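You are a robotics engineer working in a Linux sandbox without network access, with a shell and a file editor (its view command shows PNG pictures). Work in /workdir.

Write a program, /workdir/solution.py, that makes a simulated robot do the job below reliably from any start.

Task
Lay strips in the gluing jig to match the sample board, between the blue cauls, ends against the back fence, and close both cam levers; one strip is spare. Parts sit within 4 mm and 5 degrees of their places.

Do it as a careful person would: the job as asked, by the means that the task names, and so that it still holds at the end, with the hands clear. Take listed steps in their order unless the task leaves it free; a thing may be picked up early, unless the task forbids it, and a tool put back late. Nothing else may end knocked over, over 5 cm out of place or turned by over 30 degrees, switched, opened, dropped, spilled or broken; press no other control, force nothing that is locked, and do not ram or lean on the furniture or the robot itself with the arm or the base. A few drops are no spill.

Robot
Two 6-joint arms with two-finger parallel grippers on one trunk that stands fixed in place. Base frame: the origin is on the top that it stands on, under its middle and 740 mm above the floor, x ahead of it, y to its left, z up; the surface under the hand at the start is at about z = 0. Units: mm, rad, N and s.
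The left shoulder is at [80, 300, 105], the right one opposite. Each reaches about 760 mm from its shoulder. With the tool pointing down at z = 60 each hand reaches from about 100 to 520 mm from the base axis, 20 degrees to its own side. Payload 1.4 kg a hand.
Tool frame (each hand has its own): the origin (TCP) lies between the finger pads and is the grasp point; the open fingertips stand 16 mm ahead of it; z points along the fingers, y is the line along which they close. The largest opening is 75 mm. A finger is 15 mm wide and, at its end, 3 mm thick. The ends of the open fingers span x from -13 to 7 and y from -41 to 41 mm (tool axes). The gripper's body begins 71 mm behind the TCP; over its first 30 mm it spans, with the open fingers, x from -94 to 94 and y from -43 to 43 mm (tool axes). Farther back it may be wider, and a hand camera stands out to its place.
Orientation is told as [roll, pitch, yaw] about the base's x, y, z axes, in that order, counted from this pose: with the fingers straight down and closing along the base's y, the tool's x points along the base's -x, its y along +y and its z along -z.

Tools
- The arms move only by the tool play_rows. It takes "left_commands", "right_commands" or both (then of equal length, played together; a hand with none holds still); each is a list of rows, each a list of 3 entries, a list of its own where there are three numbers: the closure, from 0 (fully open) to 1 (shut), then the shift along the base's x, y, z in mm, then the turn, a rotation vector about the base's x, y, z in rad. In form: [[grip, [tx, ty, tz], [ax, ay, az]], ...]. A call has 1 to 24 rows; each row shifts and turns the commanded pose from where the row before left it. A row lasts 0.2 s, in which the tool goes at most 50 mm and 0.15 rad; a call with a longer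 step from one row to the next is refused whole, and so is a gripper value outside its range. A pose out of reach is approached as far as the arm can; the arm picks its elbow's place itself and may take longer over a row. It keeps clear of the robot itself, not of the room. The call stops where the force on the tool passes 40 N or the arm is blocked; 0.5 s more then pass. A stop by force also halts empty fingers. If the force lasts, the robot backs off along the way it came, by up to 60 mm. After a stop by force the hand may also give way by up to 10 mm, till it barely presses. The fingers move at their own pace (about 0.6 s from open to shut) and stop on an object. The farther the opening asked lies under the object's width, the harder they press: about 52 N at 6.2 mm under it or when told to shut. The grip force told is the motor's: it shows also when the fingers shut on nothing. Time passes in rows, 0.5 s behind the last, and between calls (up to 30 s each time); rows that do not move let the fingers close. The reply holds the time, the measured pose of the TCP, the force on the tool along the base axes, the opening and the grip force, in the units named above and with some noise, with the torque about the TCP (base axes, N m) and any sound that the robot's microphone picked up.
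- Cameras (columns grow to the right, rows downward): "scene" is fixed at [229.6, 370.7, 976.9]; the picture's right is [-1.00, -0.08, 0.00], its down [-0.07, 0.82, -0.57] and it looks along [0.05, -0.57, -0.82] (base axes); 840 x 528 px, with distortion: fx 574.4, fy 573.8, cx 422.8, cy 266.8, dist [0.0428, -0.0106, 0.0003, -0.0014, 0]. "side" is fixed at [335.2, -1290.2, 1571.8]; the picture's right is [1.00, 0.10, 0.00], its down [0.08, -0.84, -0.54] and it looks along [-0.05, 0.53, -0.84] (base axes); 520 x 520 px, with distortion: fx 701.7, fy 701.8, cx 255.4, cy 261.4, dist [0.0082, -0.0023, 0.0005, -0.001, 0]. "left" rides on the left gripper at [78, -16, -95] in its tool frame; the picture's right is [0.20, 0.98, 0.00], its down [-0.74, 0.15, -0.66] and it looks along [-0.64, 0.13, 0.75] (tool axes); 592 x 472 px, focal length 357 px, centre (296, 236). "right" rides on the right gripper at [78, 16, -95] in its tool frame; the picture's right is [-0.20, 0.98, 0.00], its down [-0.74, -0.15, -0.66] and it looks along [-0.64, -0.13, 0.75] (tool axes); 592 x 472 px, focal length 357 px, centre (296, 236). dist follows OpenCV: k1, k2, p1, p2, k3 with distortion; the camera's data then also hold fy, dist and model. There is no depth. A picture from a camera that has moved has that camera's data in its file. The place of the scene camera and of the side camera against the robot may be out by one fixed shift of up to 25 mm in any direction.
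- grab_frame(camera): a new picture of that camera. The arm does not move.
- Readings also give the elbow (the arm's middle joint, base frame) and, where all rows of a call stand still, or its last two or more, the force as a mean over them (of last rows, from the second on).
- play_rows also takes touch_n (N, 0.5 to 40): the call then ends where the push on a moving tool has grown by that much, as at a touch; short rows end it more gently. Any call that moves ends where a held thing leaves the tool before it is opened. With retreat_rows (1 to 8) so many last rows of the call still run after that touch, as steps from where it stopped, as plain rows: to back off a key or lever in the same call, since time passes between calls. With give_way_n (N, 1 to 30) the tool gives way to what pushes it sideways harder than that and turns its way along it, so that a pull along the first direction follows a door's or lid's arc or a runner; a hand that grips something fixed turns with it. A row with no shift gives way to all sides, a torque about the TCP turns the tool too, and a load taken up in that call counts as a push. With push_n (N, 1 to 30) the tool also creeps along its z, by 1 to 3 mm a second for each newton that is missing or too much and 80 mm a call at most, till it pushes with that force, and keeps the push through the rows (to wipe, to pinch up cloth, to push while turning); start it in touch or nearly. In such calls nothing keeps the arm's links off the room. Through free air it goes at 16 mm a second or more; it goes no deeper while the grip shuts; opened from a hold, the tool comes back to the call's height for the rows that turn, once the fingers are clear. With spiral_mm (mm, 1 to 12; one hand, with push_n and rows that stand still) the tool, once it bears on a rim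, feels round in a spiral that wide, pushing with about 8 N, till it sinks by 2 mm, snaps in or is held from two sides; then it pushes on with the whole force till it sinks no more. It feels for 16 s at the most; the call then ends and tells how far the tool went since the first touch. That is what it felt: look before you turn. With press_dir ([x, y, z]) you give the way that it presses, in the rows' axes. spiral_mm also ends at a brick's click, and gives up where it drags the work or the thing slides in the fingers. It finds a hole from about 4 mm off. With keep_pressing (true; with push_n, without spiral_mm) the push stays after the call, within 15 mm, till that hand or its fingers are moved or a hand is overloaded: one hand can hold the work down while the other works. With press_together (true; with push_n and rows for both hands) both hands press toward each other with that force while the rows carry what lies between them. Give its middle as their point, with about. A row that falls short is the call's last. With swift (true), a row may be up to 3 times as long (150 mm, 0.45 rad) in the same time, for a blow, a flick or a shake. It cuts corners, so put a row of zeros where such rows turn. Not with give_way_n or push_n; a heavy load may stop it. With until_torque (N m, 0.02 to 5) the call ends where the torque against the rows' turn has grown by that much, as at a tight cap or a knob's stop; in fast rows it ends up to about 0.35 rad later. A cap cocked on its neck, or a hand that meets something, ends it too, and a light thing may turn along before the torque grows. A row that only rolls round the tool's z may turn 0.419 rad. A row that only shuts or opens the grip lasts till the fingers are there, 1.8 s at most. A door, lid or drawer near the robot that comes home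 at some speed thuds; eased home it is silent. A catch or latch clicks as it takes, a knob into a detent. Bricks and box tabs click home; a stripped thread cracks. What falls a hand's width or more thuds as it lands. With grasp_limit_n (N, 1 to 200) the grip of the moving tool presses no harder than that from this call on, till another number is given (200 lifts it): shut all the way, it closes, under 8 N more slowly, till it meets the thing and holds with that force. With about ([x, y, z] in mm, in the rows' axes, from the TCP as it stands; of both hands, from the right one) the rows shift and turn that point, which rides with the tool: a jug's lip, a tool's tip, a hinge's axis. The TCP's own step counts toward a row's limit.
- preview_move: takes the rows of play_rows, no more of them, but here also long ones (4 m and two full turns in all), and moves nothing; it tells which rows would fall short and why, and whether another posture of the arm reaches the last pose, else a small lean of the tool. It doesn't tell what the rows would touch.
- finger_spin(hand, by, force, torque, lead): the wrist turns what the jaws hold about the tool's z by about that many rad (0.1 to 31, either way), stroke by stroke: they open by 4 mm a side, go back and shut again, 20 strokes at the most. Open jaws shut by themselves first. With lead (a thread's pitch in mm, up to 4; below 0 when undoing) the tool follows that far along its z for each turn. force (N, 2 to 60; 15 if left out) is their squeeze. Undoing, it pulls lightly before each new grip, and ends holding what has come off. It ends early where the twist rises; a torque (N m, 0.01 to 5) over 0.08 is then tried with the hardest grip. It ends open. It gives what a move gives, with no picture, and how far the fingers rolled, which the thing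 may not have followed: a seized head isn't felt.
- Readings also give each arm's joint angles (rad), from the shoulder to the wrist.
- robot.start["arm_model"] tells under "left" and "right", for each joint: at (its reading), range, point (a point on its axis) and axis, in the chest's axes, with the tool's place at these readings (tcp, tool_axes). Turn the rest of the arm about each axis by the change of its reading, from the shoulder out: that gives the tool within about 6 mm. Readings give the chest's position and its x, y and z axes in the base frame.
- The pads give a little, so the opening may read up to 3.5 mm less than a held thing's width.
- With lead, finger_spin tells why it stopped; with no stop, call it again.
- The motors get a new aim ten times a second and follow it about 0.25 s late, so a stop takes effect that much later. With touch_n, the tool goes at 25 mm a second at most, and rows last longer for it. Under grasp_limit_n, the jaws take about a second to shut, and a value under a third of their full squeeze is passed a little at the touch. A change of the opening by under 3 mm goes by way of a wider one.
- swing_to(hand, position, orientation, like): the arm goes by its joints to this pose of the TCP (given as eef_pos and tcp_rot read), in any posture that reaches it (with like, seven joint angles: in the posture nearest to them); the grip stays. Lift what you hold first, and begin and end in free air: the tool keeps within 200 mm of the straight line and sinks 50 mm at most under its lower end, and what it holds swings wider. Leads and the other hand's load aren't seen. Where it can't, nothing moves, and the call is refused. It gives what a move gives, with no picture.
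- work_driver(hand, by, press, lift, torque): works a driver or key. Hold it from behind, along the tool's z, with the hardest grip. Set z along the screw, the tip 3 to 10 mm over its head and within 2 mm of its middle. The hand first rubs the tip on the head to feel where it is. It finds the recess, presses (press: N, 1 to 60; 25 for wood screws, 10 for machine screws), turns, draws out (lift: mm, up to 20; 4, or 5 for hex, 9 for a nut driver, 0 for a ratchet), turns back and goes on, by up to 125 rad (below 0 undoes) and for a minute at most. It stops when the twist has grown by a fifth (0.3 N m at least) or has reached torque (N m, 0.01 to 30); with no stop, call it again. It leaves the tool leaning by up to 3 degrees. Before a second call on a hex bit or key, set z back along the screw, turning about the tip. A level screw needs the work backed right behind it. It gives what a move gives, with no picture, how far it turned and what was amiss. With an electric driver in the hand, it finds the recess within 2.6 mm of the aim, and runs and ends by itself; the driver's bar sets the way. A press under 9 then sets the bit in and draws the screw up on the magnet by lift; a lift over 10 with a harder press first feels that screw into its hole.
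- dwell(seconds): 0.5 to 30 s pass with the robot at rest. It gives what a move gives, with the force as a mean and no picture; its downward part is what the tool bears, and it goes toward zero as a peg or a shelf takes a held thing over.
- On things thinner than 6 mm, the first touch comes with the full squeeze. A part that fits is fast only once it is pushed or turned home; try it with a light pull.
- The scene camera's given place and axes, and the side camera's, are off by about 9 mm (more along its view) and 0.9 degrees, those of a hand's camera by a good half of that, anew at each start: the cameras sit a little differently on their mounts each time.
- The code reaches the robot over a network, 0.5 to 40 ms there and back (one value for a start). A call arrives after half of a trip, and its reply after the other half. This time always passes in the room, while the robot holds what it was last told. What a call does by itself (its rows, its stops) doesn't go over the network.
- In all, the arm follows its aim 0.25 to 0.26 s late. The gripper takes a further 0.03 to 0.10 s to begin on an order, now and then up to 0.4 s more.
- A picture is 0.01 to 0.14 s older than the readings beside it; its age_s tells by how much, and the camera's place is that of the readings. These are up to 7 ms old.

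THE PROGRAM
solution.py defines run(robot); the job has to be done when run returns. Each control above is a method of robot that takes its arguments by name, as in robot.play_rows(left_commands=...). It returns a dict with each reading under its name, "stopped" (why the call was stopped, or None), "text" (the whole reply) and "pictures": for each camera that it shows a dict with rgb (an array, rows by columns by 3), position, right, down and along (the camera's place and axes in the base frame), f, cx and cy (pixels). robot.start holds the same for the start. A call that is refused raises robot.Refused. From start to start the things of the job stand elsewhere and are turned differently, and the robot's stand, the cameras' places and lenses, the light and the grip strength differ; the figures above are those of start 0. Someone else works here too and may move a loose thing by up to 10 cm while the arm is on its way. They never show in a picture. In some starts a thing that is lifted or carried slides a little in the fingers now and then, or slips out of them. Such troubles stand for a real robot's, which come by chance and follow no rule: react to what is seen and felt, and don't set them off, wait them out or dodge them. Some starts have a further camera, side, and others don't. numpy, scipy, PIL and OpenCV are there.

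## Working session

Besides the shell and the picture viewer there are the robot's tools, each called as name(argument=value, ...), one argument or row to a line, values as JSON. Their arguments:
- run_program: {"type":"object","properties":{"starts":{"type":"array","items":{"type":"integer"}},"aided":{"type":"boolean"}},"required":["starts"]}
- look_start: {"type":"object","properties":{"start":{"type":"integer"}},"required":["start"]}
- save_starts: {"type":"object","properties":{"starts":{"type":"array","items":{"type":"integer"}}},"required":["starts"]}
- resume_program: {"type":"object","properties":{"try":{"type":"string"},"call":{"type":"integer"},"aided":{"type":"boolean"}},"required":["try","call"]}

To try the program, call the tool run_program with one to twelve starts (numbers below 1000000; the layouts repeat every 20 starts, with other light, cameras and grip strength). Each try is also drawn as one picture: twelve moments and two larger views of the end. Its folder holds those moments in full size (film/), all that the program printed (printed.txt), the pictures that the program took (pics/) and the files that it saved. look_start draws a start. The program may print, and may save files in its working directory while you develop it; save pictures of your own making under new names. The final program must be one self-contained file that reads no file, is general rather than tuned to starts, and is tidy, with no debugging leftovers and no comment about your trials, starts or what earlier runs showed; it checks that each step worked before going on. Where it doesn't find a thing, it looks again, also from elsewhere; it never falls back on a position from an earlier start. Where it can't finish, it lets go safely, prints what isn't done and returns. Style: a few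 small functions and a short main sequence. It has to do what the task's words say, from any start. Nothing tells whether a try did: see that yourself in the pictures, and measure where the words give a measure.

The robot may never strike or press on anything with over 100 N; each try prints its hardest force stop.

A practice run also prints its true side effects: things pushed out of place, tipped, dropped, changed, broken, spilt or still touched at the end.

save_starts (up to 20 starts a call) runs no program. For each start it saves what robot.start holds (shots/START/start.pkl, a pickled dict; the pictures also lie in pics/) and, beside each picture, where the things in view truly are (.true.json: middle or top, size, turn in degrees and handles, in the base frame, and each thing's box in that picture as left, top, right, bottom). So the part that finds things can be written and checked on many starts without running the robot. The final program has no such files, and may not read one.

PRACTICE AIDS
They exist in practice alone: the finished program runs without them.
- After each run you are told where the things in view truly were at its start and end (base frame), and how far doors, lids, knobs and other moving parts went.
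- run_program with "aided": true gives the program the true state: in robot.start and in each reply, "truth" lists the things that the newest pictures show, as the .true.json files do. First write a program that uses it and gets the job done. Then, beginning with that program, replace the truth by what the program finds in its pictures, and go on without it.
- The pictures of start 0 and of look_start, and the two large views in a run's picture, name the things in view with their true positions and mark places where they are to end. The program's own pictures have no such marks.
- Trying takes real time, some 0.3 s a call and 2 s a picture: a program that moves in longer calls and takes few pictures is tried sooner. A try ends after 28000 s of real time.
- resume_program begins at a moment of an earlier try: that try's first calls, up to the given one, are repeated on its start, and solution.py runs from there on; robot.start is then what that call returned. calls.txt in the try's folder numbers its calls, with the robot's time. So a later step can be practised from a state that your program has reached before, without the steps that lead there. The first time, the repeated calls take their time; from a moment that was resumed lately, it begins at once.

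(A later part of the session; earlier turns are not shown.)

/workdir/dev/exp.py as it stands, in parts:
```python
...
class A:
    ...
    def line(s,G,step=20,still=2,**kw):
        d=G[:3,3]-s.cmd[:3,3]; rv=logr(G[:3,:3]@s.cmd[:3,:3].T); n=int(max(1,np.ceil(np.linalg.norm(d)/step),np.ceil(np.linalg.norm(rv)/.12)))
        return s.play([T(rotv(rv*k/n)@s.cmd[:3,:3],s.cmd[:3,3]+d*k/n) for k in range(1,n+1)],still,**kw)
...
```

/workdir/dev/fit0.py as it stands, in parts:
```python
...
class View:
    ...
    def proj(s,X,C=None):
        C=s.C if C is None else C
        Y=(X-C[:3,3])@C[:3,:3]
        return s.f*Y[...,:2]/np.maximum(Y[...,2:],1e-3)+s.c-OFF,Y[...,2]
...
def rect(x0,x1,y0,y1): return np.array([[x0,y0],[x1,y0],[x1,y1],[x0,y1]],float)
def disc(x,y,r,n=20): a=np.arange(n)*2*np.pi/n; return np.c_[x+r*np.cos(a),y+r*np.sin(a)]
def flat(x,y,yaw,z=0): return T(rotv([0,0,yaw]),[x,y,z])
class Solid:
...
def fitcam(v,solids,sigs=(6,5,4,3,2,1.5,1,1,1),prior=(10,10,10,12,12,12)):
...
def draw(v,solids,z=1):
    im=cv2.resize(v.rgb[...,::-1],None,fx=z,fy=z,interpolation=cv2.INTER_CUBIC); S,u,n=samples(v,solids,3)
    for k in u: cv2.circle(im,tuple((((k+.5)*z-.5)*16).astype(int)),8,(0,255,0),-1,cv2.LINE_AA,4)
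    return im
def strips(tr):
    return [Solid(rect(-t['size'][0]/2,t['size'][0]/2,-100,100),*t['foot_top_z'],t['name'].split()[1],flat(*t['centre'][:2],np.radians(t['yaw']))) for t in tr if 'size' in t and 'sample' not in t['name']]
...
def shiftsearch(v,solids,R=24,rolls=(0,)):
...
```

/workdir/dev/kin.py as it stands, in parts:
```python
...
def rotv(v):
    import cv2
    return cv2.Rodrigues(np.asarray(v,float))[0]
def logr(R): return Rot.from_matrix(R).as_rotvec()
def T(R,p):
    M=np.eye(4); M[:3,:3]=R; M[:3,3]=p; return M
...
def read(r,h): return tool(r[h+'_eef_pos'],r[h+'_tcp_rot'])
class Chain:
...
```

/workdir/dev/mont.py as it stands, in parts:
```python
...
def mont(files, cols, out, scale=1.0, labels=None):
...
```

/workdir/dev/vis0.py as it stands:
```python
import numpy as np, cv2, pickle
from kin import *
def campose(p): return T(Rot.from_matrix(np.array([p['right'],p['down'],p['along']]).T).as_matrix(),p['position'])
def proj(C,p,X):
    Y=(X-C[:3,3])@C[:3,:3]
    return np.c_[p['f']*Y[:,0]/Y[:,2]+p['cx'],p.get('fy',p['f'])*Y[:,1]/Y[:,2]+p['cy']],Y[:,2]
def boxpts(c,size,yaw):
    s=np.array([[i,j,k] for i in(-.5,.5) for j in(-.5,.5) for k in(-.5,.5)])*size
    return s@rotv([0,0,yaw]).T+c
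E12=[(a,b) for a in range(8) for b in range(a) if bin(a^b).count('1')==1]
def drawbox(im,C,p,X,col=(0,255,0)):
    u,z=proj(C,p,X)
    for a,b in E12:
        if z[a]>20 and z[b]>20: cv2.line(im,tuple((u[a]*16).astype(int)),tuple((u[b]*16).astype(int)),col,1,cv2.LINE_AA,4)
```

View /workdir/view/a.png

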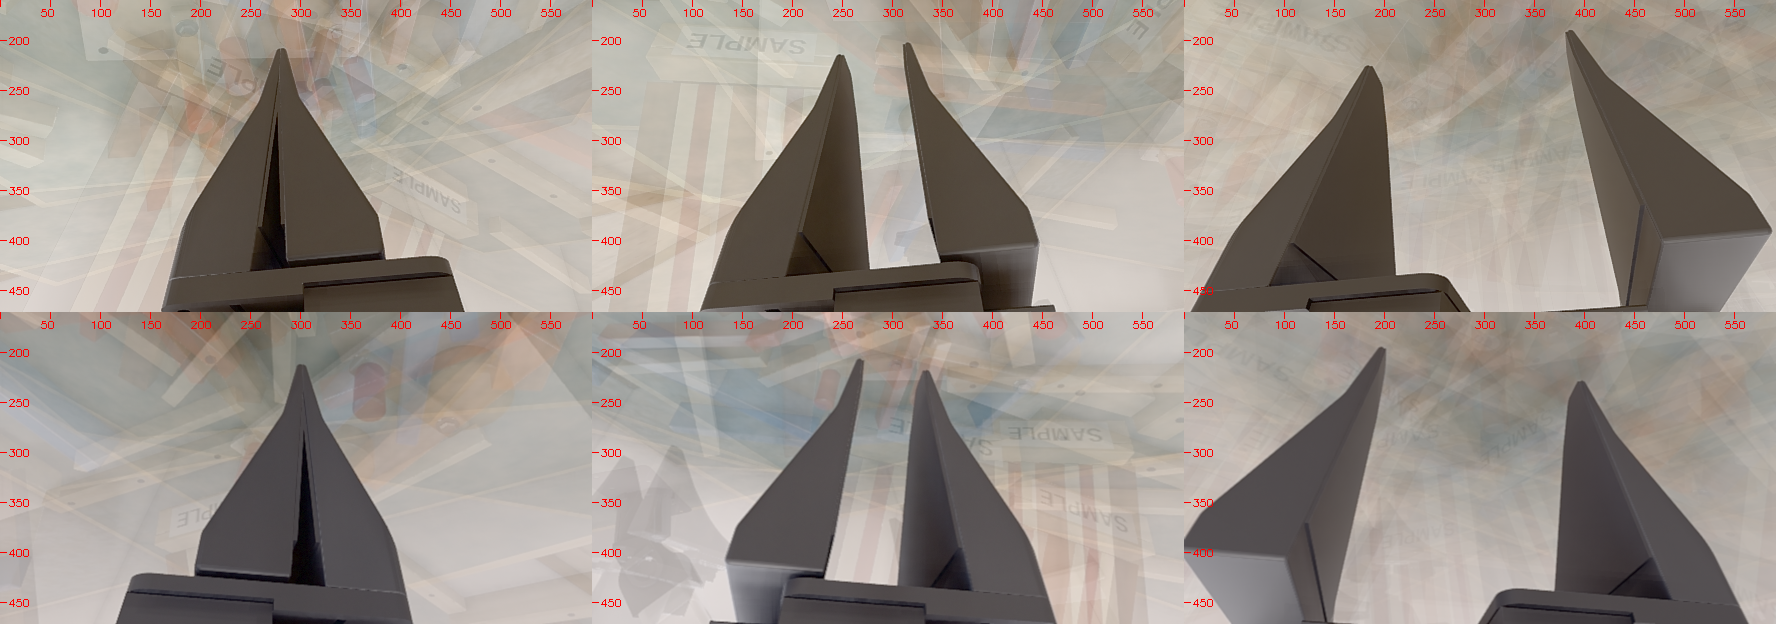

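```bash
cd /workdir; python3 - <<'E'
import sys; sys.path.insert(0,'/workdir/dev')
from fit0 import *
from scipy.optimize import least_squares
np.set_printoptions(precision=3,suppress=True,linewidth=150)
import glob
for run in ('004_start0','004_start16'):
  L=pickle.load(open(f'/workdir/runs/{run}/log.pkl','rb'))
  X=[np.linalg.inv(read(r,h))@campose(g['pictures'][h]) for tag,h,r,g in L if tag=='pic']
  print(np.mean(X,0)[:3],np.std(X,0)[:3,3])
  if run=='004_start0': M=np.mean(X,0)
for i in range(0,20,3):
    s=pickle.load(open(f'/workdir/shots/{i}/start.pkl','rb'))
    print(i,[( (np.linalg.inv(read(s,h))@campose(s['pictures'][h]))[:3,3].round(1), s['pictures'][h]['f'],s['pictures'][h]['rgb'].shape, 'dist' in s['pictures'][h]) for h in('left','right')])
def pr(P): Y=(P-M[:3,3])@M[:3,:3]; return 357.2*Y[:2]/Y[2]+[296,236]
for name,sg,obs in [('tip',1,{0:(283,208),23:(315,203),75:(386,190)}),('knee',1,{0:(301,258),23:(338,249),75:(422,235)}),('sh',1,{0:(378,375),23:(436,367),75:(565,353)}),('base',1,{0:(384,412),23:(446,402),75:(587,389)}),('inb',1,{0:(286,419),23:(346,413),75:(478,399)}),
  ('tip',-1,{0:(281,208),23:(248,215),75:(185,226)}),('knee',-1,{0:(260,262),23:(223,266),75:(148,281)}),('sh',-1,{0:(188,372),23:(143,378),75:(48,397)}),('back',-1,{23:(259,232),75:(198,243)})]:
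    r=least_squares(lambda P:np.concatenate([pr(P+[0,sg*w/2,0])-u for w,u in obs.items()]),[0,0,0]); print(name,sg,r.x.round(1),np.abs(r.fun).max().round(1))
for sg,w,u in[(-1,75,(211,434)),(-1,23,(277,428)),(1,75,(443,463)),(-1,75,(198,243))]:
    d=M[:3,:3]@np.r_[(np.array(u)-[296,236])/357.2,1]; print(sg,w,(M[:3,3]+d*(sg*w/2-M[1,3])/d[1]).round(1))
E
```

```text
[[ -0.203  -0.738  -0.643  77.552]
 [  0.979  -0.153  -0.133  16.423]
 [  0.     -0.657   0.754 -96.006]] [0.329 0.454 0.206]
[[  0.202  -0.738  -0.644  77.541]
 [  0.979   0.152   0.133 -16.474]
 [  0.     -0.657   0.754 -93.551]] [0.637 0.549 0.184]
0 [(array([ 76.7, -15.8, -93.6]), 357.2, (472, 592, 3), False), (array([ 77.5,  16.1, -96.4]), 357.2, (472, 592, 3), False)]
3 [(array([ 77.6, -16.8, -94.1]), 357.2, (472, 592, 3), False), (array([ 77.5,  16.2, -95.6]), 357.2, (472, 592, 3), False)]
6 [(array([ 78.3, -17. , -93.9]), 357.2, (472, 592, 3), False), (array([ 78.1,  16. , -95.5]), 357.2, (472, 592, 3), False)]
9 [(array([ 78.3, -15. , -93.8]), 357.2, (472, 592, 3), False), (array([ 78.1,  16.4, -95.9]), 357.2, (472, 592, 3), False)]
12 [(array([ 77. , -15.9, -94. ]), 357.2, (472, 592, 3), False), (array([ 77.7,  16.2, -95.8]), 357.2, (472, 592, 3), False)]
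15 [(array([ 77.6, -15.2, -93.9]), 357.2, (472, 592, 3), False), (array([ 78. ,  16.3, -96. ]), 357.2, (472, 592, 3), False)]
18 [(array([ 76.8, -15.9, -94. ]), 357.2, (472, 592, 3), False), (array([ 77.8,  16.7, -95.9]), 357.2, (472, 592, 3), False)]
tip 1 [ 1.3 -4.1 10.4] 0.8
knee 1 [ -0.1   2.  -14.6] 2.9
sh 1 [  2.   19.3 -57. ] 2.1
base 1 [  2.   19.1 -64.6] 3.4
inb 1 [  3.2  -0.7 -65.2] 2.5
tip -1 [ 1.5 -5.4  9.4] 1.8
knee -1 [  2.8 -10.6 -18.1] 2.0
sh -1 [  4.2 -24.7 -54.1] 6.3
back -1 [-10.5  -5.4  12.8] 0.6
-1 75 [-42.6 -37.5 -49.4]
-1 23 [-29.9 -11.5 -54.1]
1 75 [-68.4  37.5 -54.9]
-1 75 [ -2.6 -37.5   2.7]
```

```bash
cd /workdir; cat > dev/jig0.py <<'E'
from fit0 import *
P0=dict(px0=-62,px1=177,py0=-64,py1=300,pz=10,sy0=276,sy1=300,sz=40,sx0=-63,sx1=178,bx0=152,bx1=176,by0=38,bz=28,cx=-18,cy=-3,cr=27,cz0=11,cz1=37,ax0=-10,ax1=74,aw=8,az0=37,az1=46,hr=8.5,hz=80,hd=64,ang=np.radians(-80)*100)
def jig(p,piv):
    M=flat(piv[0],piv[1],0)
    S=[Solid(rect(p['px0'],p['px1'],p['py0'],p['py1']),0,p['pz'],'plate',M),Solid(rect(p['sx0'],p['sx1'],p['sy0'],p['sy1']),p['pz'],p['sz'],'fence',M),Solid(rect(p['bx0'],p['bx1'],p['by0'],p['sy0']),p['pz'],p['bz'],'fence',M)]
    for dx in(0,110):
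        K=M@flat(dx,0,0); A=K@flat(0,0,p['ang']/100)
        S+=[Solid(disc(p['cx'],p['cy'],p['cr'],32),p['cz0'],p['cz1'],'cam',K),Solid(rect(p['ax0'],p['ax1'],-p['aw'],p['aw']),p['az0'],p['az1'],'cam',A),Solid(disc(p['hd'],0,p['hr']),p['az1'],p['hz'],'red',A)]
    return S
def mount(h):
    s=1 if h=='right' else -1
    return T(Rot.from_matrix(np.array([[-.203*s,.979,0],[-.738,-.153*s,-.657],[-.643,-.133*s,.754]]).T).as_matrix(),[77.5,16.4*s,-95])
def fingermask(v,h,w):
    m=np.zeros((v.h,v.w),np.uint8)
    for s in(-1,1):
        P=np.array([[5,0,16],[-10,0,16],[5,3,16],[5,7,-10],[5,22,-52],[5,22,-95],[5,0,-95],[-65,0,-52],[-65,0,-95]],float); P[:,1]=s*(P[:,1]+w/2)
        cv2.fillConvexPoly(m,cv2.convexHull(v.proj(P,mount(h))[0].astype(np.int32)),1)
    m[415:]=1
    dark=(cv2.GaussianBlur(v.rgb,(0,0),1.5).max(2)<75)&(np.ptp(v.rgb.astype(int),axis=2)<22)
    m=(cv2.dilate(m,np.ones((51,51),np.uint8))&dark)|cv2.erode(m,np.ones((21,21),np.uint8)); m[410:]=1
    v.ok&=1-cv2.dilate(cv2.morphologyEx(m,cv2.MORPH_OPEN,np.ones((3,3),np.uint8)),np.ones((9,9),np.uint8))
E
cat > dev/cal1.py <<'E'
import sys; sys.path.insert(0,'/workdir/dev')
from jig0 import *; from mont import mont
np.set_printoptions(precision=1,suppress=True,linewidth=150)
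out=[]; ims=[]
for run in sys.argv[1:]:
  L=pickle.load(open(f'/workdir/runs/{run}/log.pkl','rb'))
  tr=L[0][3]['truth']; piv=[t for t in tr if t['name']=='near cam lever'][0]['pivot']
  so=strips(tr)+jig(P0,piv)
  for k,(tag,h,r,g) in enumerate([l for l in L if l[0]=='pic']):
    v=View(g['pictures'][h]); fingermask(v,h,r[h+'_width']); C0=v.C.copy()
    sc=shiftsearch(v,so,45,np.radians([-4,-3,-2,-1,0,1,2,3,4])); x,q=fitcam(v,so,(5,5,4,4,3,3,2,2,1.5,1.5,1,1))
    out.append((run,k,v.C,q)); print(k,round(sc,2),round(q,2),end=' | ')
    ims.append(draw(v,so))
mont(ims[:12],4,'/workdir/view/a.png',.75)
pickle.dump(out,open('/workdir/dev/hcams.pkl','wb'))
E
time python3 dev/cal1.py 004_start0 004_start16
```

```text
0 0.16 0.67 | 1 0.22 0.69 | 2 0.1 0.35 | 3 0.22 0.61 | 4 0.27 0.56 | 5 0.22 0.55 | 6 0.18 0.43 | 7 0.16 0.64 | 8 0.18 0.61 | 9 0.13 0.51 | 10 0.15 0.53 | 11 0.19 0.63 | 12 0.31 0.73 | 13 0.18 0.61 | 14 0.31 0.74 | 15 0.24 0.7 | 16 0.25 0.7 | 17 0.15 0.65 | 18 0.24 0.69 | 19 0.22 0.68 | 20 0.19 0.65 | 21 0.26 0.68 | 22 0.26 0.73 | 23 0.3 0.61 | 24 0.22 0.73 | 25 0.33 0.73 | 26 0.2 0.69 | 27 0.2 0.59 | 28 0.2 0.64 | 29 0.22 0.69 | 30 0.17 0.61 | 31 0.26 0.64 | 32 0.34 0.73 | 33 0.23 0.68 | 34 0.26 0.69 | 35 0.15 0.63 | 0 0.18 0.63 | 1 0.25 0.68 | 2 0.12 0.4 | 3 0.13 0.38 | 4 0.1 0.39 | 5 0.14 0.25 | 6 0.16 0.67 | 7 0.13 0.33 | 8 0.13 0.39 | 9 0.33 0.73 | 10 0.18 0.61 | 11 0.3 0.73 | 12 0.16 0.71 | 13 0.24 0.71 | 14 0.19 0.62 | 15 0.38 0.77 | 16 0.14 0.51 | 17 0.25 0.65 | 18 0.31 0.73 | 19 0.24 0.7 | 20 0.32 0.74 | 21 0.16 0.6 | 22 0.17 0.35 | 23 0.18 0.71 | 24 0.21 0.7 | 25 0.14 0.57 | 26 0.14 0.35 | 27 0.3 0.73 | 28 0.35 0.75 | 29 0.18 0.41 | 30 0.21 0.72 | 31 0.4 0.74 | 32 0.19 0.63 | 33 0.13 0.28 | 34 0.15 0.47 | 35 0.38 0.75 | 
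real	3m4.384s
user	4m11.422s
sys	0m4.185s
```

View /workdir/view/a.png

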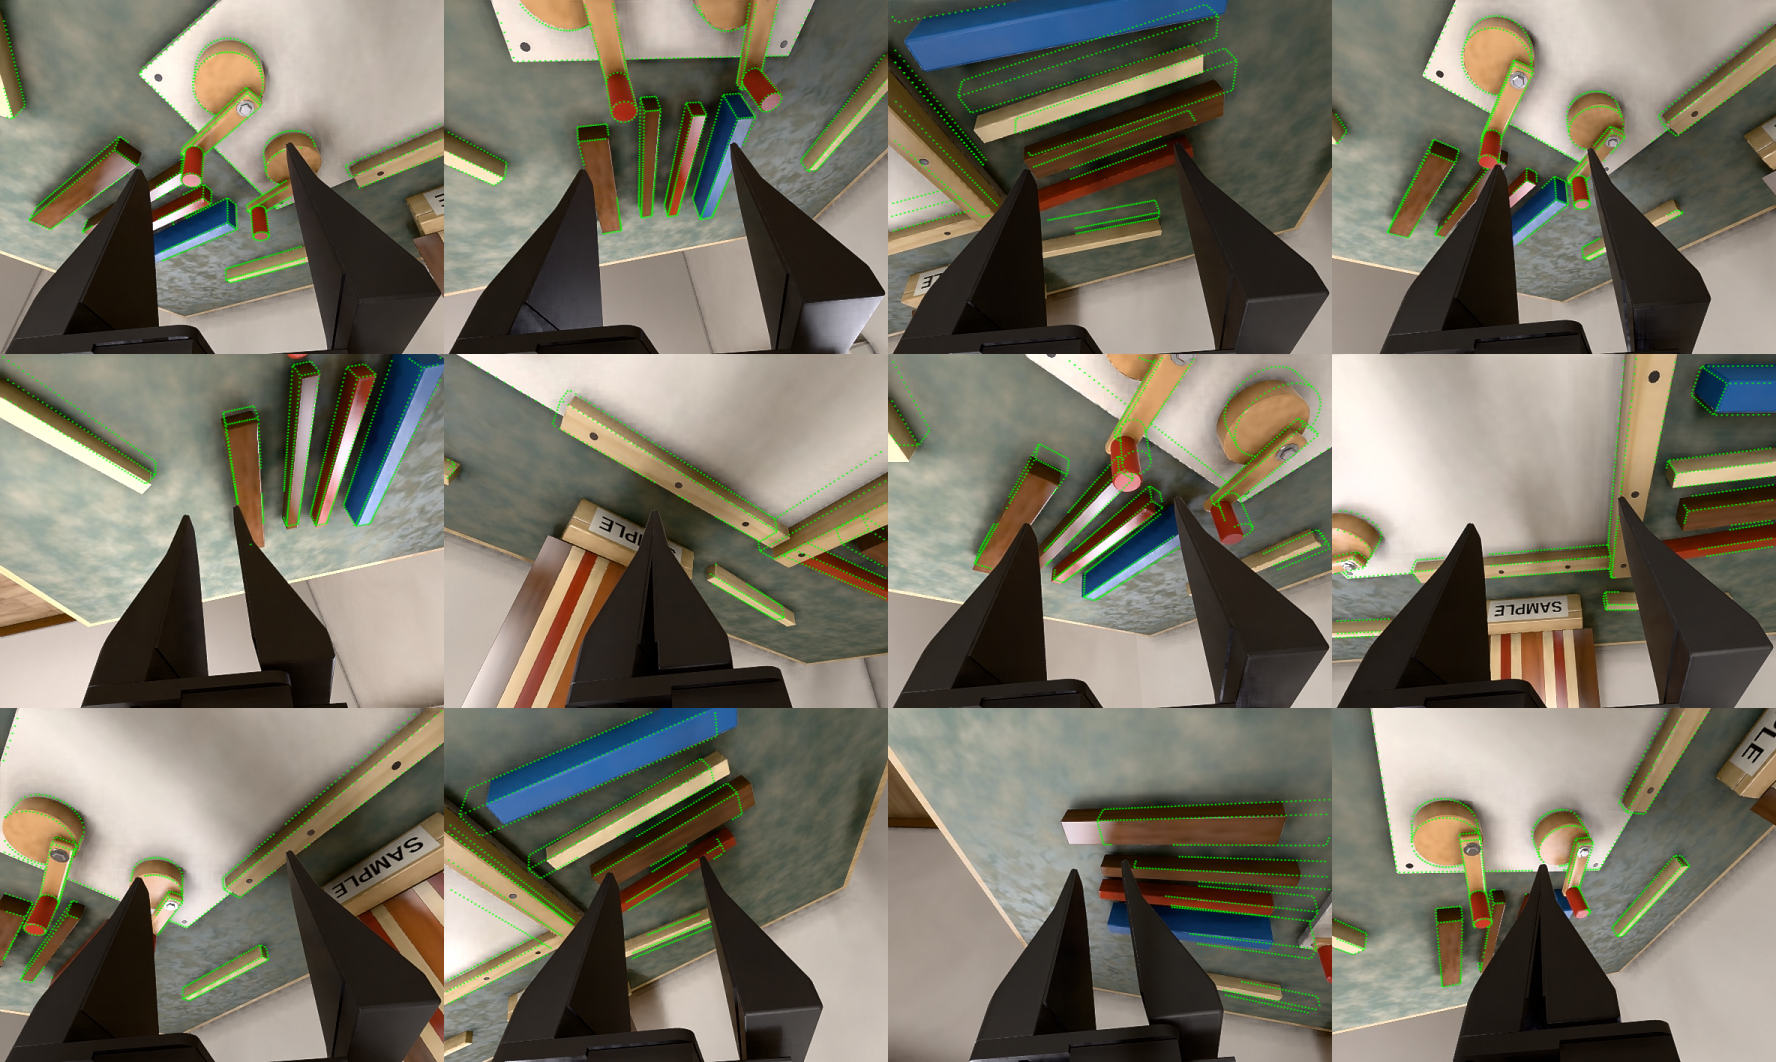

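```bash
cd /workdir; cat > dev/cal2.py <<'E'
import sys; sys.path.insert(0,'/workdir/dev')
from jig0 import *
from scipy.optimize import least_squares
np.set_printoptions(precision=1,suppress=True,linewidth=170)
out=pickle.load(open('/workdir/dev/hcams.pkl','rb'))
for run in ('004_start0','004_start16'):
  L=pickle.load(open(f'/workdir/runs/{run}/log.pkl','rb')); pics=[l for l in L if l[0]=='pic']; h=pics[0][1]; c=Chain(L[0][3],h)
  D=[(np.array(pics[k][2][h+'_joint angles'])[J],C,campose(pics[k][3]['pictures'][h]),k) for r,k,C,q in out if r==run and q>.665]
  print(run,len(D))
  for q,C,C0,k in D:
    G0=C0@np.linalg.inv(mount(h)); G=C@np.linalg.inv(mount(h))
    M,A,P=c.fk(q,True); Jm=np.r_[np.cross(A,M[:3,3]-P).T,A.T]
    e=np.r_[G[:3,3]-G0[:3,3],logr(G[:3,:3]@G0[:3,:3].T)]
    print(k,np.degrees(q).round(0),'tcp',e[:3],'rot(tool)',np.degrees(G0[:3,:3].T@e[3:]),'dq',np.degrees(np.linalg.solve(Jm,e)))
E
export OMP_NUM_THREADS=1; python3 dev/cal2.py
```

```text
004_start0 17
0 [-29.  -2. 101.  78.  90.  -2.] tcp [-6.5 -0.3 -3.1] rot(tool) [ 1.  -2.6 -1.4] dq [ 0.1 -3.6  3.9 -2.9  0.9 -1.4]
1 [-38.  -1. 100.  66.  89.  37.] tcp [-2.6  0.   0.3] rot(tool) [-1.3 -2.2 -1.8] dq [ 0.1 -2.6  2.7 -2.7  0.3 -1.7]
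12 [-42.  15.  87.  59.  88.  50.] tcp [ 0.  -0.3  2.7] rot(tool) [-1.4 -1.6 -1.6] dq [ 0.2 -1.7  1.9 -2.2  0.4 -1.3]
14 [ 48.  45.  40.  81.  90. -27.] tcp [-9.   7.2 -0.9] rot(tool) [ 2.2 -1.4 -1.5] dq [ 2.  -5.3 10.  -6.9  1.9  0.5]
15 [ 42. -10. 103.  70.  90. -23.] tcp [-9.6  7.   0.1] rot(tool) [ 2.3 -1.8 -2. ] dq [ 4.  -3.   2.9 -2.4  2.6  1.9]
16 [ 40. -12. 115.  53.  92. -32.] tcp [-8.2  5.3  1.2] rot(tool) [ 2.5 -1.3 -1.8] dq [ 3.4 -2.9  2.8 -2.3  2.8  1.2]
18 [ 25.  15.  79.  69.  91. -39.] tcp [-7.2  2.7  0.9] rot(tool) [ 2.6 -1.  -1.7] dq [ 1.7 -3.9  5.3 -3.8  1.8 -0.1]
19 [ 26.  -5. 109.  56.  91. -19.] tcp [-7.8  2.4  2.2] rot(tool) [ 1.8 -1.8 -1.5] dq [ 2.1 -3.5  3.2 -2.   1.8  0.4]
21 [-39.  13.  91.  67.  89.  49.] tcp [-1.3 -0.7 -0.1] rot(tool) [-1.8 -1.5 -1.8] dq [-0.1 -2.1  2.6 -2.9 -0.1 -1.9]
22 [-64.   5. 102.  53.  88.  44.] tcp [-4.4 -4.7  0.5] rot(tool) [-1.1 -2.2 -1.2] dq [-0.6 -1.5  1.8 -2.7  0.6 -1.6]
24 [23. 28. 64. 80. 90. -8.] tcp [-7.6  7.1 -0.9] rot(tool) [ 1.2 -2.3 -1.8] dq [ 1.9 -4.1  6.3 -4.6  1.2  0.1]
25 [-48.  18.  78.  63.  89.  47.] tcp [-1.  -1.1  1.7] rot(tool) [-1.1 -2.1 -1.6] dq [ 0.2 -2.   2.5 -2.8  0.9 -1.3]
26 [ -2.  -7. 106.  57.  87.  69.] tcp [-0.1  4.2  6.4] rot(tool) [-2.7 -1.3 -1.9] dq [ 1.2 -2.3  1.4 -2.1  0.7 -0.7]
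29 [-38.  16.  83.  70.  89.  54.] tcp [0.4 0.  0.9] rot(tool) [-1.9 -1.4 -1.7] dq [ 0.2 -2.   2.5 -2.9  0.1 -1.4]
32 [ 52.  39.  53.  75.  91. -71.] tcp [-3.2  6.   0.3] rot(tool) [ 2.4  0.4 -1.2] dq [ 1.2 -2.4  4.6 -4.3  1.4 -0.1]
33 [ 19. -10. 115.  63.  92. -65.] tcp [-3.8 -2.3  0.5] rot(tool) [ 3.3 -0.  -2. ] dq [ 0.9 -4.   3.8 -2.8  1.5 -1.3]
34 [22. 26. 62. 82. 91.  5.] tcp [-6.6  6.1  1.3] rot(tool) [ 0.9 -2.2 -1.4] dq [ 1.8 -3.5  4.8 -3.4  1.3  0.3]
004_start16 17
1 [-17.  15.  83.  75.  91. -45.] tcp [-10.4   1.7   0.1] rot(tool) [ 1.  -2.3 -1.6] dq [-2.  -2.9  3.3 -1.3 -2.6 -0.4]
6 [39. 18. 81. 58. 89. 21.] tcp [-13.   -2.3   0.3] rot(tool) [ 1.7  0.4 -1.5] dq [ 0.6 -2.3  3.2 -1.1 -1.5  2.1]
9 [47. 37. 49. 68. 91. -6.] tcp [-10.9   1.7  -1.3] rot(tool) [ 0.9  0.4 -1.8] dq [ 0.4 -2.5  4.3 -1.3 -0.7  2.2]
11 [-47.  -6. 105.  63.  90.  24.] tcp [-0.3 -4.1  1.3] rot(tool) [ 2.9  0.5 -1.7] dq [-1.5 -1.4  1.3 -0.6 -3.3  0.3]
12 [-41. -24. 125.  56.  86.  56.] tcp [ 4.2 -5.8  6.9] rot(tool) [ 2.1  1.5 -2.2] dq [-0.2 -1.  -0.2  0.4 -2.5  2. ]
13 [-24.  19.  74.  84.  89.  -6.] tcp [-7.5 -3.6 -0.2] rot(tool) [ 2.2 -1.4 -2.2] dq [-1.3 -3.1  4.1 -2.1 -2.4  0.9]
15 [-53.  13.  86.  60.  88.  64.] tcp [ 2.8 -0.8  3.7] rot(tool) [ 2.5  1.7 -1.9] dq [-0.9 -1.2  1.6 -1.9 -3.   1.1]
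18 [-51.  12.  84.  68.  91. -27.] tcp [-7.4  2.4 -2.4] rot(tool) [ 2.5 -1.  -1.6] dq [-2.7 -0.4  0.7 -0.2 -3.4 -1. ]
19 [ 51.  21.  81.  66.  91. -77.] tcp [-3.5  5.4 -2.4] rot(tool) [-0.2 -1.2 -1.5] dq [-0.6 -1.8  2.8 -1.5 -1.3  0.9]
20 [-37.  25.  72.  72.  90.  41.] tcp [-0.2 -4.1  2. ] rot(tool) [ 2.7  0.9 -1.9] dq [-0.8 -2.   2.9 -1.9 -2.7  1.1]
23 [-47. -11. 112.  65.  88.  61.] tcp [ 4.7 -2.8  5.2] rot(tool) [ 2.4  2.2 -1.8] dq [-1.  -0.7  0.1 -0.4 -3.3  0.9]
24 [-43. -15. 113.  61.  88.  44.] tcp [ 1.5 -4.1  4.7] rot(tool) [ 2.5  1.4 -2.3] dq [-1.3 -1.1  0.4  0.  -3.2  1.1]
27 [-55.   4.  94.  71.  90.  31.] tcp [ 1.5 -2.6  1. ] rot(tool) [ 2.8  1.1 -1.7] dq [-1.3 -0.9  1.  -0.7 -3.2  0.4]
28 [-41.  37.  52.  84.  89.   4.] tcp [-5.7 -3.3  0.5] rot(tool) [ 2.8 -0.3 -2.3] dq [-1.5 -2.8  4.6 -2.2 -2.9  0.8]
30 [-12.  21.  75.  82.  89. -75.] tcp [-8.8  6.7  0.4] rot(tool) [-0.8 -1.8 -1.7] dq [-2.1 -2.7  3.4 -1.9 -1.6 -0.3]
31 [-48.  29.  62.  78.  90.  33.] tcp [-0.3 -3.8  0.4] rot(tool) [ 2.8  0.5 -2. ] dq [-0.9 -2.5  4.  -2.7 -2.8  1.1]
35 [-51.   7.  88.  67.  90.   2.] tcp [-4.7  0.  -2. ] rot(tool) [ 2.9 -0.1 -2.2] dq [-2.4 -1.   1.6 -0.9 -3.7 -0.1]
```

```bash
cd /workdir; cat > dev/cal3.py <<'E'
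import sys; sys.path.insert(0,'/workdir/dev')
from jig0 import *
from scipy.optimize import least_squares
np.set_printoptions(precision=1,suppress=True,linewidth=170)
def grav(c,q):
    M,A,P=c.fk(q,True)
    pts=[(P[1]+P[2])/2,(P[2]+P[3])/2,P[3],P[4],P[5]+M[:3,2]*30]; ms=[1.2,1.0,.4,.4,.7]; first=[1,2,3,4,5]
    tau=np.zeros(6)
    for j in range(6):
        for p,m,f in zip(pts,ms,first):
            if f>=j: tau[j]+=A[j]@np.cross(p-P[j],[0,0,-9.81*m])/1000
    return tau
def model(c,h,q,x,tau):
    return c.fk(q+np.radians(x[:6]+x[6:12]*tau))@T(rotv(np.radians(x[15:18])),x[12:15])@mount(h)
def fitarm(c,h,D,flex=True,sg=None):
    taus=[grav(c,d[0]) for d in D]
    def res(x):
        r=[]
        for (q,C),tau in zip(D,taus):
            M=model(c,h,q,x,tau); r.append(np.r_[M[:3,3]-C[:3,3],200*logr(M[:3,:3]@C[:3,:3].T)])
        return np.r_[np.ravel(r),x/(sg if sg is not None else np.r_[[3]*6,[1 if flex else 1e-3]*6,[6]*3,[1]*3])]
    r=least_squares(res,np.zeros(18),loss='soft_l1',f_scale=2); return r.x,r.fun[:-18].reshape(-1,6)
if __name__=='__main__':
 out=pickle.load(open('/workdir/dev/hcams.pkl','rb')); new=[]
 for run in ('004_start0','004_start16'):
  L=pickle.load(open(f'/workdir/runs/{run}/log.pkl','rb')); pics=[l for l in L if l[0]=='pic']; h=pics[0][1]; c=Chain(L[0][3],h)
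  Q=[np.array(p[2][h+'_joint angles'])[J] for p in pics]
  D=[(Q[k],C) for r,k,C,q in out if r==run and q>.665]
  for flex in (0,1):
    x,r=fitarm(c,h,D,flex); print(run,x[:6],x[6:12].round(2),x[12:],'rms',r.std(0))
  tr=L[0][3]['truth']; piv=[t for t in tr if t['name']=='near cam lever'][0]['pivot']; so=strips(tr)+jig(P0,piv)
  for k,(tag,h,r,g) in enumerate(pics):
    v=View(g['pictures'][h]); fingermask(v,h,r[h+'_width']); v.C=model(c,h,Q[k],x,grav(c,Q[k]))
    y,q=fitcam(v,so,(4,3,2,2,1.5,1,1),(3,3,3,3,3,3)); new.append((run,k,v.C,q)); print(k,round(q,2),np.abs(y).max().round(1),end=' | ')
 pickle.dump(new,open('/workdir/dev/hcams2.pkl','wb'))
E
export OMP_NUM_THREADS=1; time python3 dev/cal3.py
```

```text
004_start0 [ 0.6 -2.4  4.9 -5.1  1.  -0.9] [ 0.  0. -0. -0. -0.  0.] [-1.6  3.7 -9.4  0.1  0.5 -0.2] rms [3.4 3.1 3.4 0.7 1.  0.8]
004_start0 [ 0.6 -5.5  0.9 -2.4  1.  -0.9] [-0.   0.3  0.4  0.4 -0.1  0. ] [-2.4  3.6  4.2 -0.   0.6 -0.2] rms [3.  3.2 1.8 1.4 1.1 0.9]
0 0.66 5.2 | 1 0.69 3.1 | 2 0.33 8.0 | 3 0.61 3.6 | 4 0.72 3.5 | 5 0.63 5.2 | 6 0.36 5.9 | 7 0.5 4.3 | 8 0.6 4.5 | 9 0.6 9.2 | 10 0.33 3.0 | 11 0.62 1.5 | 12 0.73 1.0 | 13 0.61 3.5 | 14 0.74 6.2 | 15 0.7 6.5 | 16 0.7 4.7 | 17 0.24 3.4 | 18 0.69 2.1 | 19 0.67 2.7 | 20 0.59 5.1 | 21 0.68 2.9 | 22 0.34 3.3 | 23 0.66 4.3 | 24 0.51 3.8 | 25 0.73 1.9 | 26 0.68 3.4 | 27 0.34 4.5 | 28 0.64 4.4 | 29 0.69 1.6 | 30 0.56 3.1 | 31 0.31 3.7 | 32 0.73 2.9 | 33 0.68 3.5 | 34 0.7 6.2 | 35 0.63 3.7 | 004_start16 [-1.3 -0.9 -0.2 -0.  -2.5  0.6] [ 0.  0.  0.  0. -0. -0.] [ 7.1 -1.2  6.3  0.3  0.7 -0. ] rms [3.  2.7 2.2 1.9 0.8 0.9]
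004_start16 [-1.4 -1.8 -1.8  0.5 -2.4  0.5] [-0.   0.1  0.1  1.3 -0.1 -0. ] [ 6.8 -1.5 11.3  0.3  0.7 -0. ] rms [3.  2.9 1.8 1.7 0.8 0.9]
0 0.63 7.6 | 1 0.69 3.2 | 2 0.37 3.5 | 3 0.57 4.9 | 4 0.61 5.8 | 5 0.69 4.0 | 6 0.34 2.1 | 7 0.26 2.8 | 8 0.47 4.3 | 9 0.29 3.9 | 10 0.59 6.4 | 11 0.73 2.0 | 12 0.71 4.2 | 13 0.7 1.4 | 14 0.62 5.4 | 15 0.77 1.5 | 16 0.47 3.1 | 17 0.76 4.3 | 18 0.72 4.2 | 19 0.44 4.3 | 20 0.75 1.2 | 21 0.6 4.9 | 22 0.59 5.9 | 23 0.71 2.4 | 24 0.7 2.9 | 25 0.66 5.0 | 26 0.68 2.3 | 27 0.73 2.9 | 28 0.75 0.8 | 29 0.31 2.7 | 30 0.72 2.5 | 31 0.74 1.8 | 32 0.63 4.2 | 33 0.55 3.8 | 34 0.5 2.7 | 35 0.74 4.2 | 
real	0m44.438s
user	0m44.293s
sys	0m0.290s
```

```bash
cd /workdir; cat > dev/col1.py <<'E'
import sys; sys.path.insert(0,'/workdir/dev')
from jig0 import *; from mont import mont
def cast(v,solids,u):
    o=v.C[:3,3]; d=np.c_[(u+OFF-v.c)/v.f,np.ones(len(u))]@v.C[:3,:3].T
    best=np.where(d[:,2]<0,-o[2]/d[:,2],1e9); lab=np.full(len(u),-1); top=np.ones(len(u),bool)
    for k,s in enumerate(solids):
        a=s.N@o-s.D; b=d@s.N.T; t=-a/np.where(np.abs(b)<1e-9,1e-9,b)
        tt=np.where(b<0,t,0); t0=tt.max(1); t1=np.where(b>0,t,1e9).min(1); hit=(t0<t1)&(t0<best)&(t0>0)
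        best[hit]=t0[hit]; lab[hit]=k; top[hit]=tt.argmax(1)[hit]==len(s.N)-1
    return lab,top,o+d*best[:,None]
KINDS=['table','plate','fence','cam','red','maple','cherry','padauk','walnut','caul']
def collect(v,so,piv,rng):
    u=rng.uniform([3,3],[v.w-4,v.h-4],(40000,2)).round(); lab,top,P=cast(v,so,u); ok=v.ok[u[:,1].astype(int),u[:,0].astype(int)]>0
    for d in([2,0],[-2,0],[0,2],[0,-2]): ok&=cast(v,so,u+d)[0]==lab
    ok&=(lab>=0)|((P[:,0]>piv[0]-100)&(P[:,0]<piv[0]+230)&(abs(P[:,1]-piv[1]-120)<500))
    k=np.array([KINDS.index(s.kind) for s in so]+[0])[lab]
    rgb=cv2.GaussianBlur(v.rgb.astype(np.float32),(0,0),.7)[u[:,1].astype(int),u[:,0].astype(int)]
    return np.c_[k,top,rgb][ok]
if __name__=='__main__':
  rng=np.random.default_rng(0); cams=pickle.load(open('/workdir/dev/scams.pkl','rb')); data={}
  for i in(0,1,4,5,7,9,12,14,15,19):
    s=pickle.load(open(f'/workdir/shots/{i}/start.pkl','rb')); tr=json.load(open(f'/workdir/shots/{i}/pics/000_scene.true.json'))['things']
    v=View(s['pictures']['scene']); v.C=cams[i]; piv=[t for t in tr if t['name']=='near cam lever'][0]['pivot']
    data[f's{i}']=collect(v,strips(tr)+jig(P0,piv),piv,rng)
  out=pickle.load(open('/workdir/dev/hcams.pkl','rb'))
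  for run in ('004_start0','004_start16'):
    L=pickle.load(open(f'/workdir/runs/{run}/log.pkl','rb')); pics=[l for l in L if l[0]=='pic']; h=pics[0][1]
    tr=L[0][3]['truth']; piv=[t for t in tr if t['name']=='near cam lever'][0]['pivot']; so=strips(tr)+jig(P0,piv); D=[]
    for r,k,C,q in out:
        if r==run and q>.665:
            v=View(pics[k][3]['pictures'][h]); fingermask(v,h,pics[k][2][h+'_width']); v.C=C; D.append(collect(v,so,piv,rng))
    data[run]=np.concatenate(D)
  ims=[]
  for name,D in data.items():
    im=np.full((400,440,3),128,np.uint8)
    for a in np.arange(-1,1.6,.5):
        cv2.line(im,(int(160+a*160),0),(int(160+a*160),400),(100,100,100)); cv2.line(im,(0,int(200-a*160)),(440,int(200-a*160)),(100,100,100))
    cols=[(0,160,0),(255,255,255),(150,200,200),(255,0,255),(0,0,120),(0,255,255),(0,140,255),(0,0,255),(0,0,0),(255,0,0)]
    for k in range(10):
        d=D[D[:,0]==k]; d=d[rng.permutation(len(d))[:500]]; l=np.log(d[:,2:]+12)
        for a,b in zip(l[:,0]-l[:,1],l[:,1]-l[:,2]): cv2.circle(im,(int(160+a*160),int(200-b*160)),1,cols[k],-1)
    ims.append(im[20:330])
  mont(ims,4,'/workdir/view/a.png',1,list(data))
E
export OMP_NUM_THREADS=1; time python3 dev/col1.py
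```

```text
real	1m20.177s
user	1m13.238s
sys	0m6.931s
```

View /workdir/view/a.png

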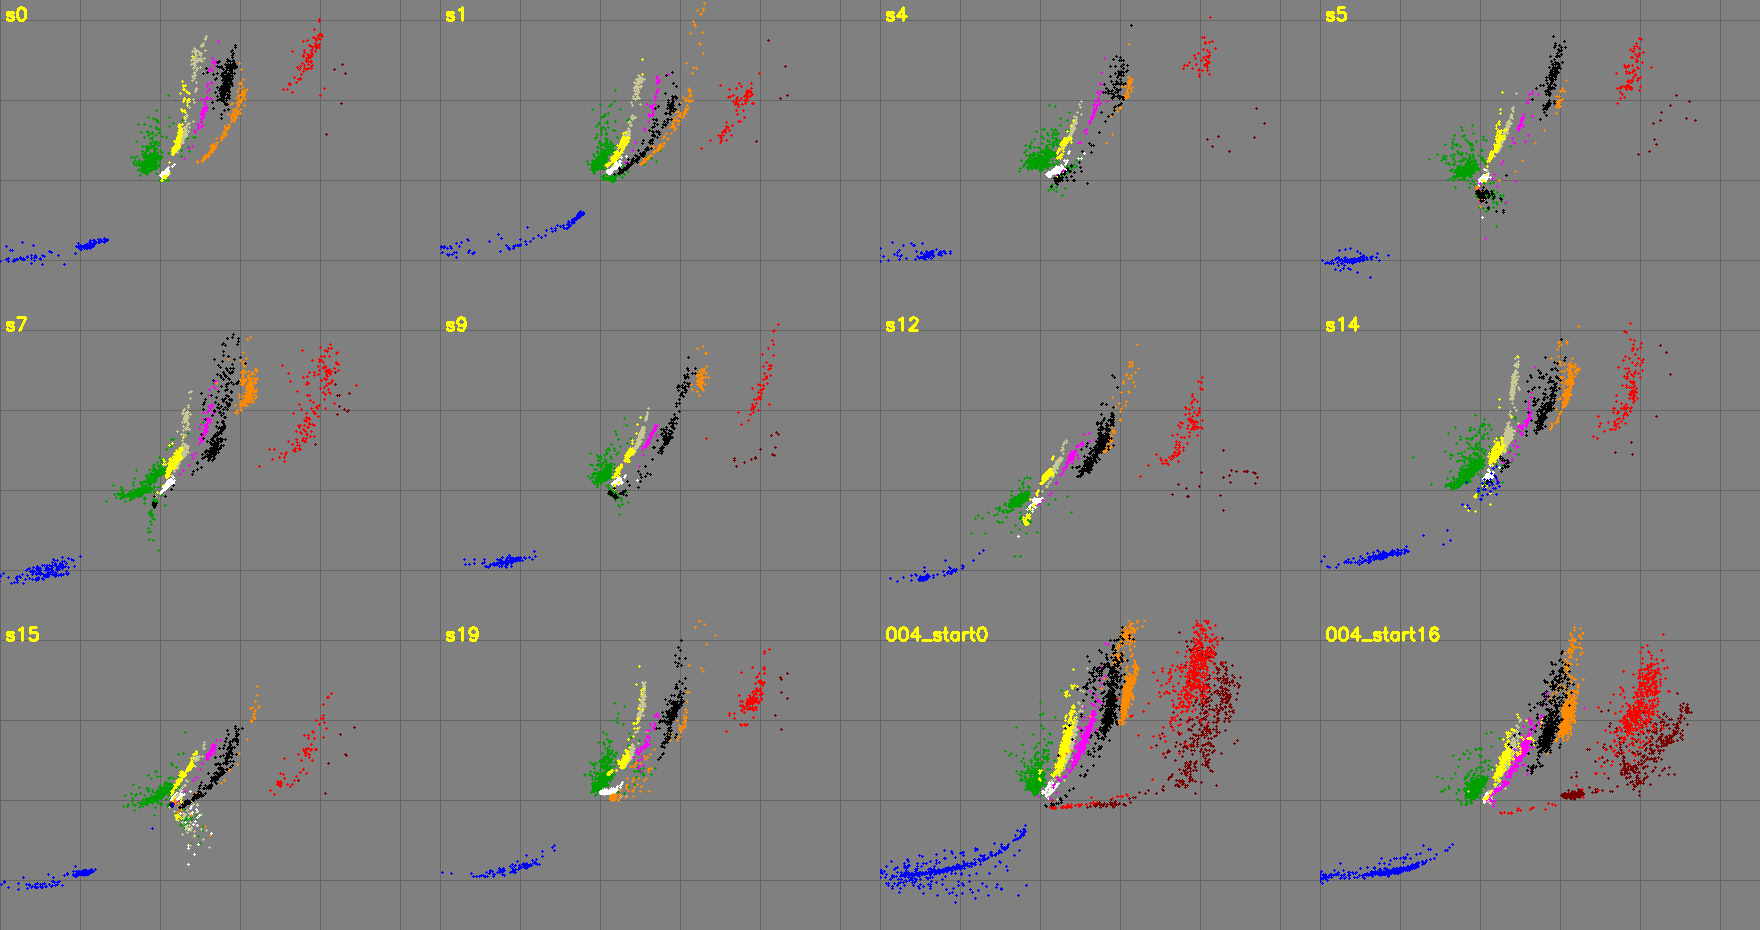

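```bash
cd /workdir; cat > dev/col2.py <<'E'
import sys; sys.path.insert(0,'/workdir/dev')
from col1 import *
np.set_printoptions(precision=2,suppress=True,linewidth=170)
rng=np.random.default_rng(0); cams=pickle.load(open('/workdir/dev/scams.pkl','rb')); data=[]
def feat(D):
    l=np.log(D[:,2:]+12); return np.c_[D[:,:2],l[:,0]-l[:,1],l[:,1]-l[:,2],l.mean(1)]
for i in(0,1,4,5,7,9,12,14,15,19):
    s=pickle.load(open(f'/workdir/shots/{i}/start.pkl','rb')); tr=json.load(open(f'/workdir/shots/{i}/pics/000_scene.true.json'))['things']
    v=View(s['pictures']['scene']); v.C=cams[i]; piv=[t for t in tr if t['name']=='near cam lever'][0]['pivot']
    data.append((f's{i}',feat(collect(v,strips(tr)+jig(P0,piv),piv,rng))))
out=pickle.load(open('/workdir/dev/hcams2.pkl','rb'))
for run in ('004_start0','004_start16'):
    L=pickle.load(open(f'/workdir/runs/{run}/log.pkl','rb')); pics=[l for l in L if l[0]=='pic']; h=pics[0][1]
    tr=L[0][3]['truth']; piv=[t for t in tr if t['name']=='near cam lever'][0]['pivot']; so=strips(tr)+jig(P0,piv); D=[]
    for r,k,C,q in out:
        if r==run and q>.665:
            v=View(pics[k][3]['pictures'][h]); fingermask(v,h,pics[k][2][h+'_width']); v.C=C; data.append((run+str(k),feat(collect(v,so,piv,rng))))
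A=[]
for j,(n,D) in enumerate(data):
    m=np.median(D[D[:,0]==0,2:],0); 
    if j%3==0: print(n,m,np.median(D[D[:,0]==1,2:],0) if (D[:,0]==1).any() else '')
    D=D.copy(); D[:,2:]-=m; A.append(D)
pickle.dump(A,open('/workdir/dev/coldata.pkl','wb'))
A=np.concatenate(A)
for k,n in enumerate(KINDS):
    for top in(1,0):
        d=A[(A[:,0]==k)&(A[:,1]==top),2:]
        if len(d): print(n,top,len(d),'a',np.percentile(d[:,0],[5,50,95]),'b',np.percentile(d[:,1],[5,50,95]),'L',np.percentile(d[:,2],[5,50,95]))
E
export OMP_NUM_THREADS=1; time python3 dev/col2.py
```

```text
s0 [-0.06  0.12  4.33] [0.02 0.03 5.19]
s5 [-0.08  0.06  4.38] [0.01 0.   5.38]
s12 [-0.13 -0.06  4.73] [-0.03 -0.07  5.5 ]
s19 [0.02 0.13 4.58] [0.02 0.05 5.55]
004_start012 [-0.02  0.11  4.61] [0.04 0.04 5.21]
004_start016 [-0.04  0.12  4.57] [0.06 0.06 5.22]
004_start021 [-0.02  0.1   4.62] [0.06 0.05 5.29]
004_start029 [-0.02  0.1   4.71] [0.06 0.05 5.34]
004_start034 [-0.02  0.15  4.48] [0.06 0.07 5.23]
004_start1611 [-0.03  0.09  4.41] 
004_start1615 [-0.03  0.09  4.44] 
004_start1620 [-0.02  0.09  4.48] 
004_start1626 [-0.04  0.07  4.38] [0.05 0.03 5.04]
004_start1630 [-0.02  0.08  4.42] [0.05 0.02 5.24]
table 1 265317 a [-0.06  0.    0.06] b [-0.06  0.    0.15] L [-0.9   0.    0.33]
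plate 1 84092 a [0.05 0.08 0.11] b [-0.1  -0.06 -0.02] L [0.33 0.72 1.05]
plate 0 239 a [0.06 0.12 0.16] b [-0.06  0.06  0.1 ] L [-0.64 -0.38  0.49]
fence 1 31236 a [0.16 0.2  0.24] b [0.09 0.16 0.25] L [0.21 0.55 0.86]
fence 0 13790 a [0.14 0.22 0.27] b [0.04 0.19 0.46] L [-0.32  0.22  0.6 ]
cam 1 4652 a [0.22 0.29 0.35] b [0.1  0.25 0.4 ] L [-0.11  0.34  0.63]
cam 0 900 a [0.19 0.31 0.39] b [0.07 0.31 0.58] L [-0.56  0.04  0.39]
red 1 790 a [0.36 0.96 1.19] b [-0.14  0.08  0.39] L [-0.59 -0.12  0.25]
red 0 1299 a [0.86 1.06 1.2 ] b [0.19 0.44 0.8 ] L [-0.99 -0.61 -0.3 ]
maple 1 18428 a [0.1  0.15 0.18] b [-0.01  0.1   0.15] L [0.49 0.77 1.08]
maple 0 13871 a [0.16 0.19 0.23] b [0.14 0.21 0.42] L [-0.41  0.16  0.54]
cherry 1 11616 a [0.52 0.57 0.63] b [0.32 0.44 0.63] L [-0.07  0.15  0.32]
cherry 0 2494 a [0.48 0.59 0.67] b [0.45 0.8  0.97] L [-1.12 -0.87 -0.24]
padauk 1 13513 a [0.75 0.98 1.06] b [0.14 0.46 0.87] L [-0.65 -0.39 -0.02]
padauk 0 11429 a [0.88 1.08 1.16] b [0.32 0.62 0.85] L [-1.35 -1.08 -0.67]
walnut 1 34427 a [0.39 0.45 0.52] b [0.21 0.36 0.6 ] L [-0.58 -0.32 -0.02]
walnut 0 10517 a [0.31 0.48 0.57] b [0.35 0.65 0.84] L [-1.43 -1.06 -0.56]
caul 1 15420 a [-0.79 -0.53 -0.11] b [-0.65 -0.54 -0.34] L [-0.28  0.15  0.46]
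caul 0 11415 a [-1.23 -0.92 -0.34] b [-0.7  -0.57 -0.46] L [-1.21 -0.62 -0.15]
real	1m18.470s
user	1m11.902s
sys	0m6.499s
```

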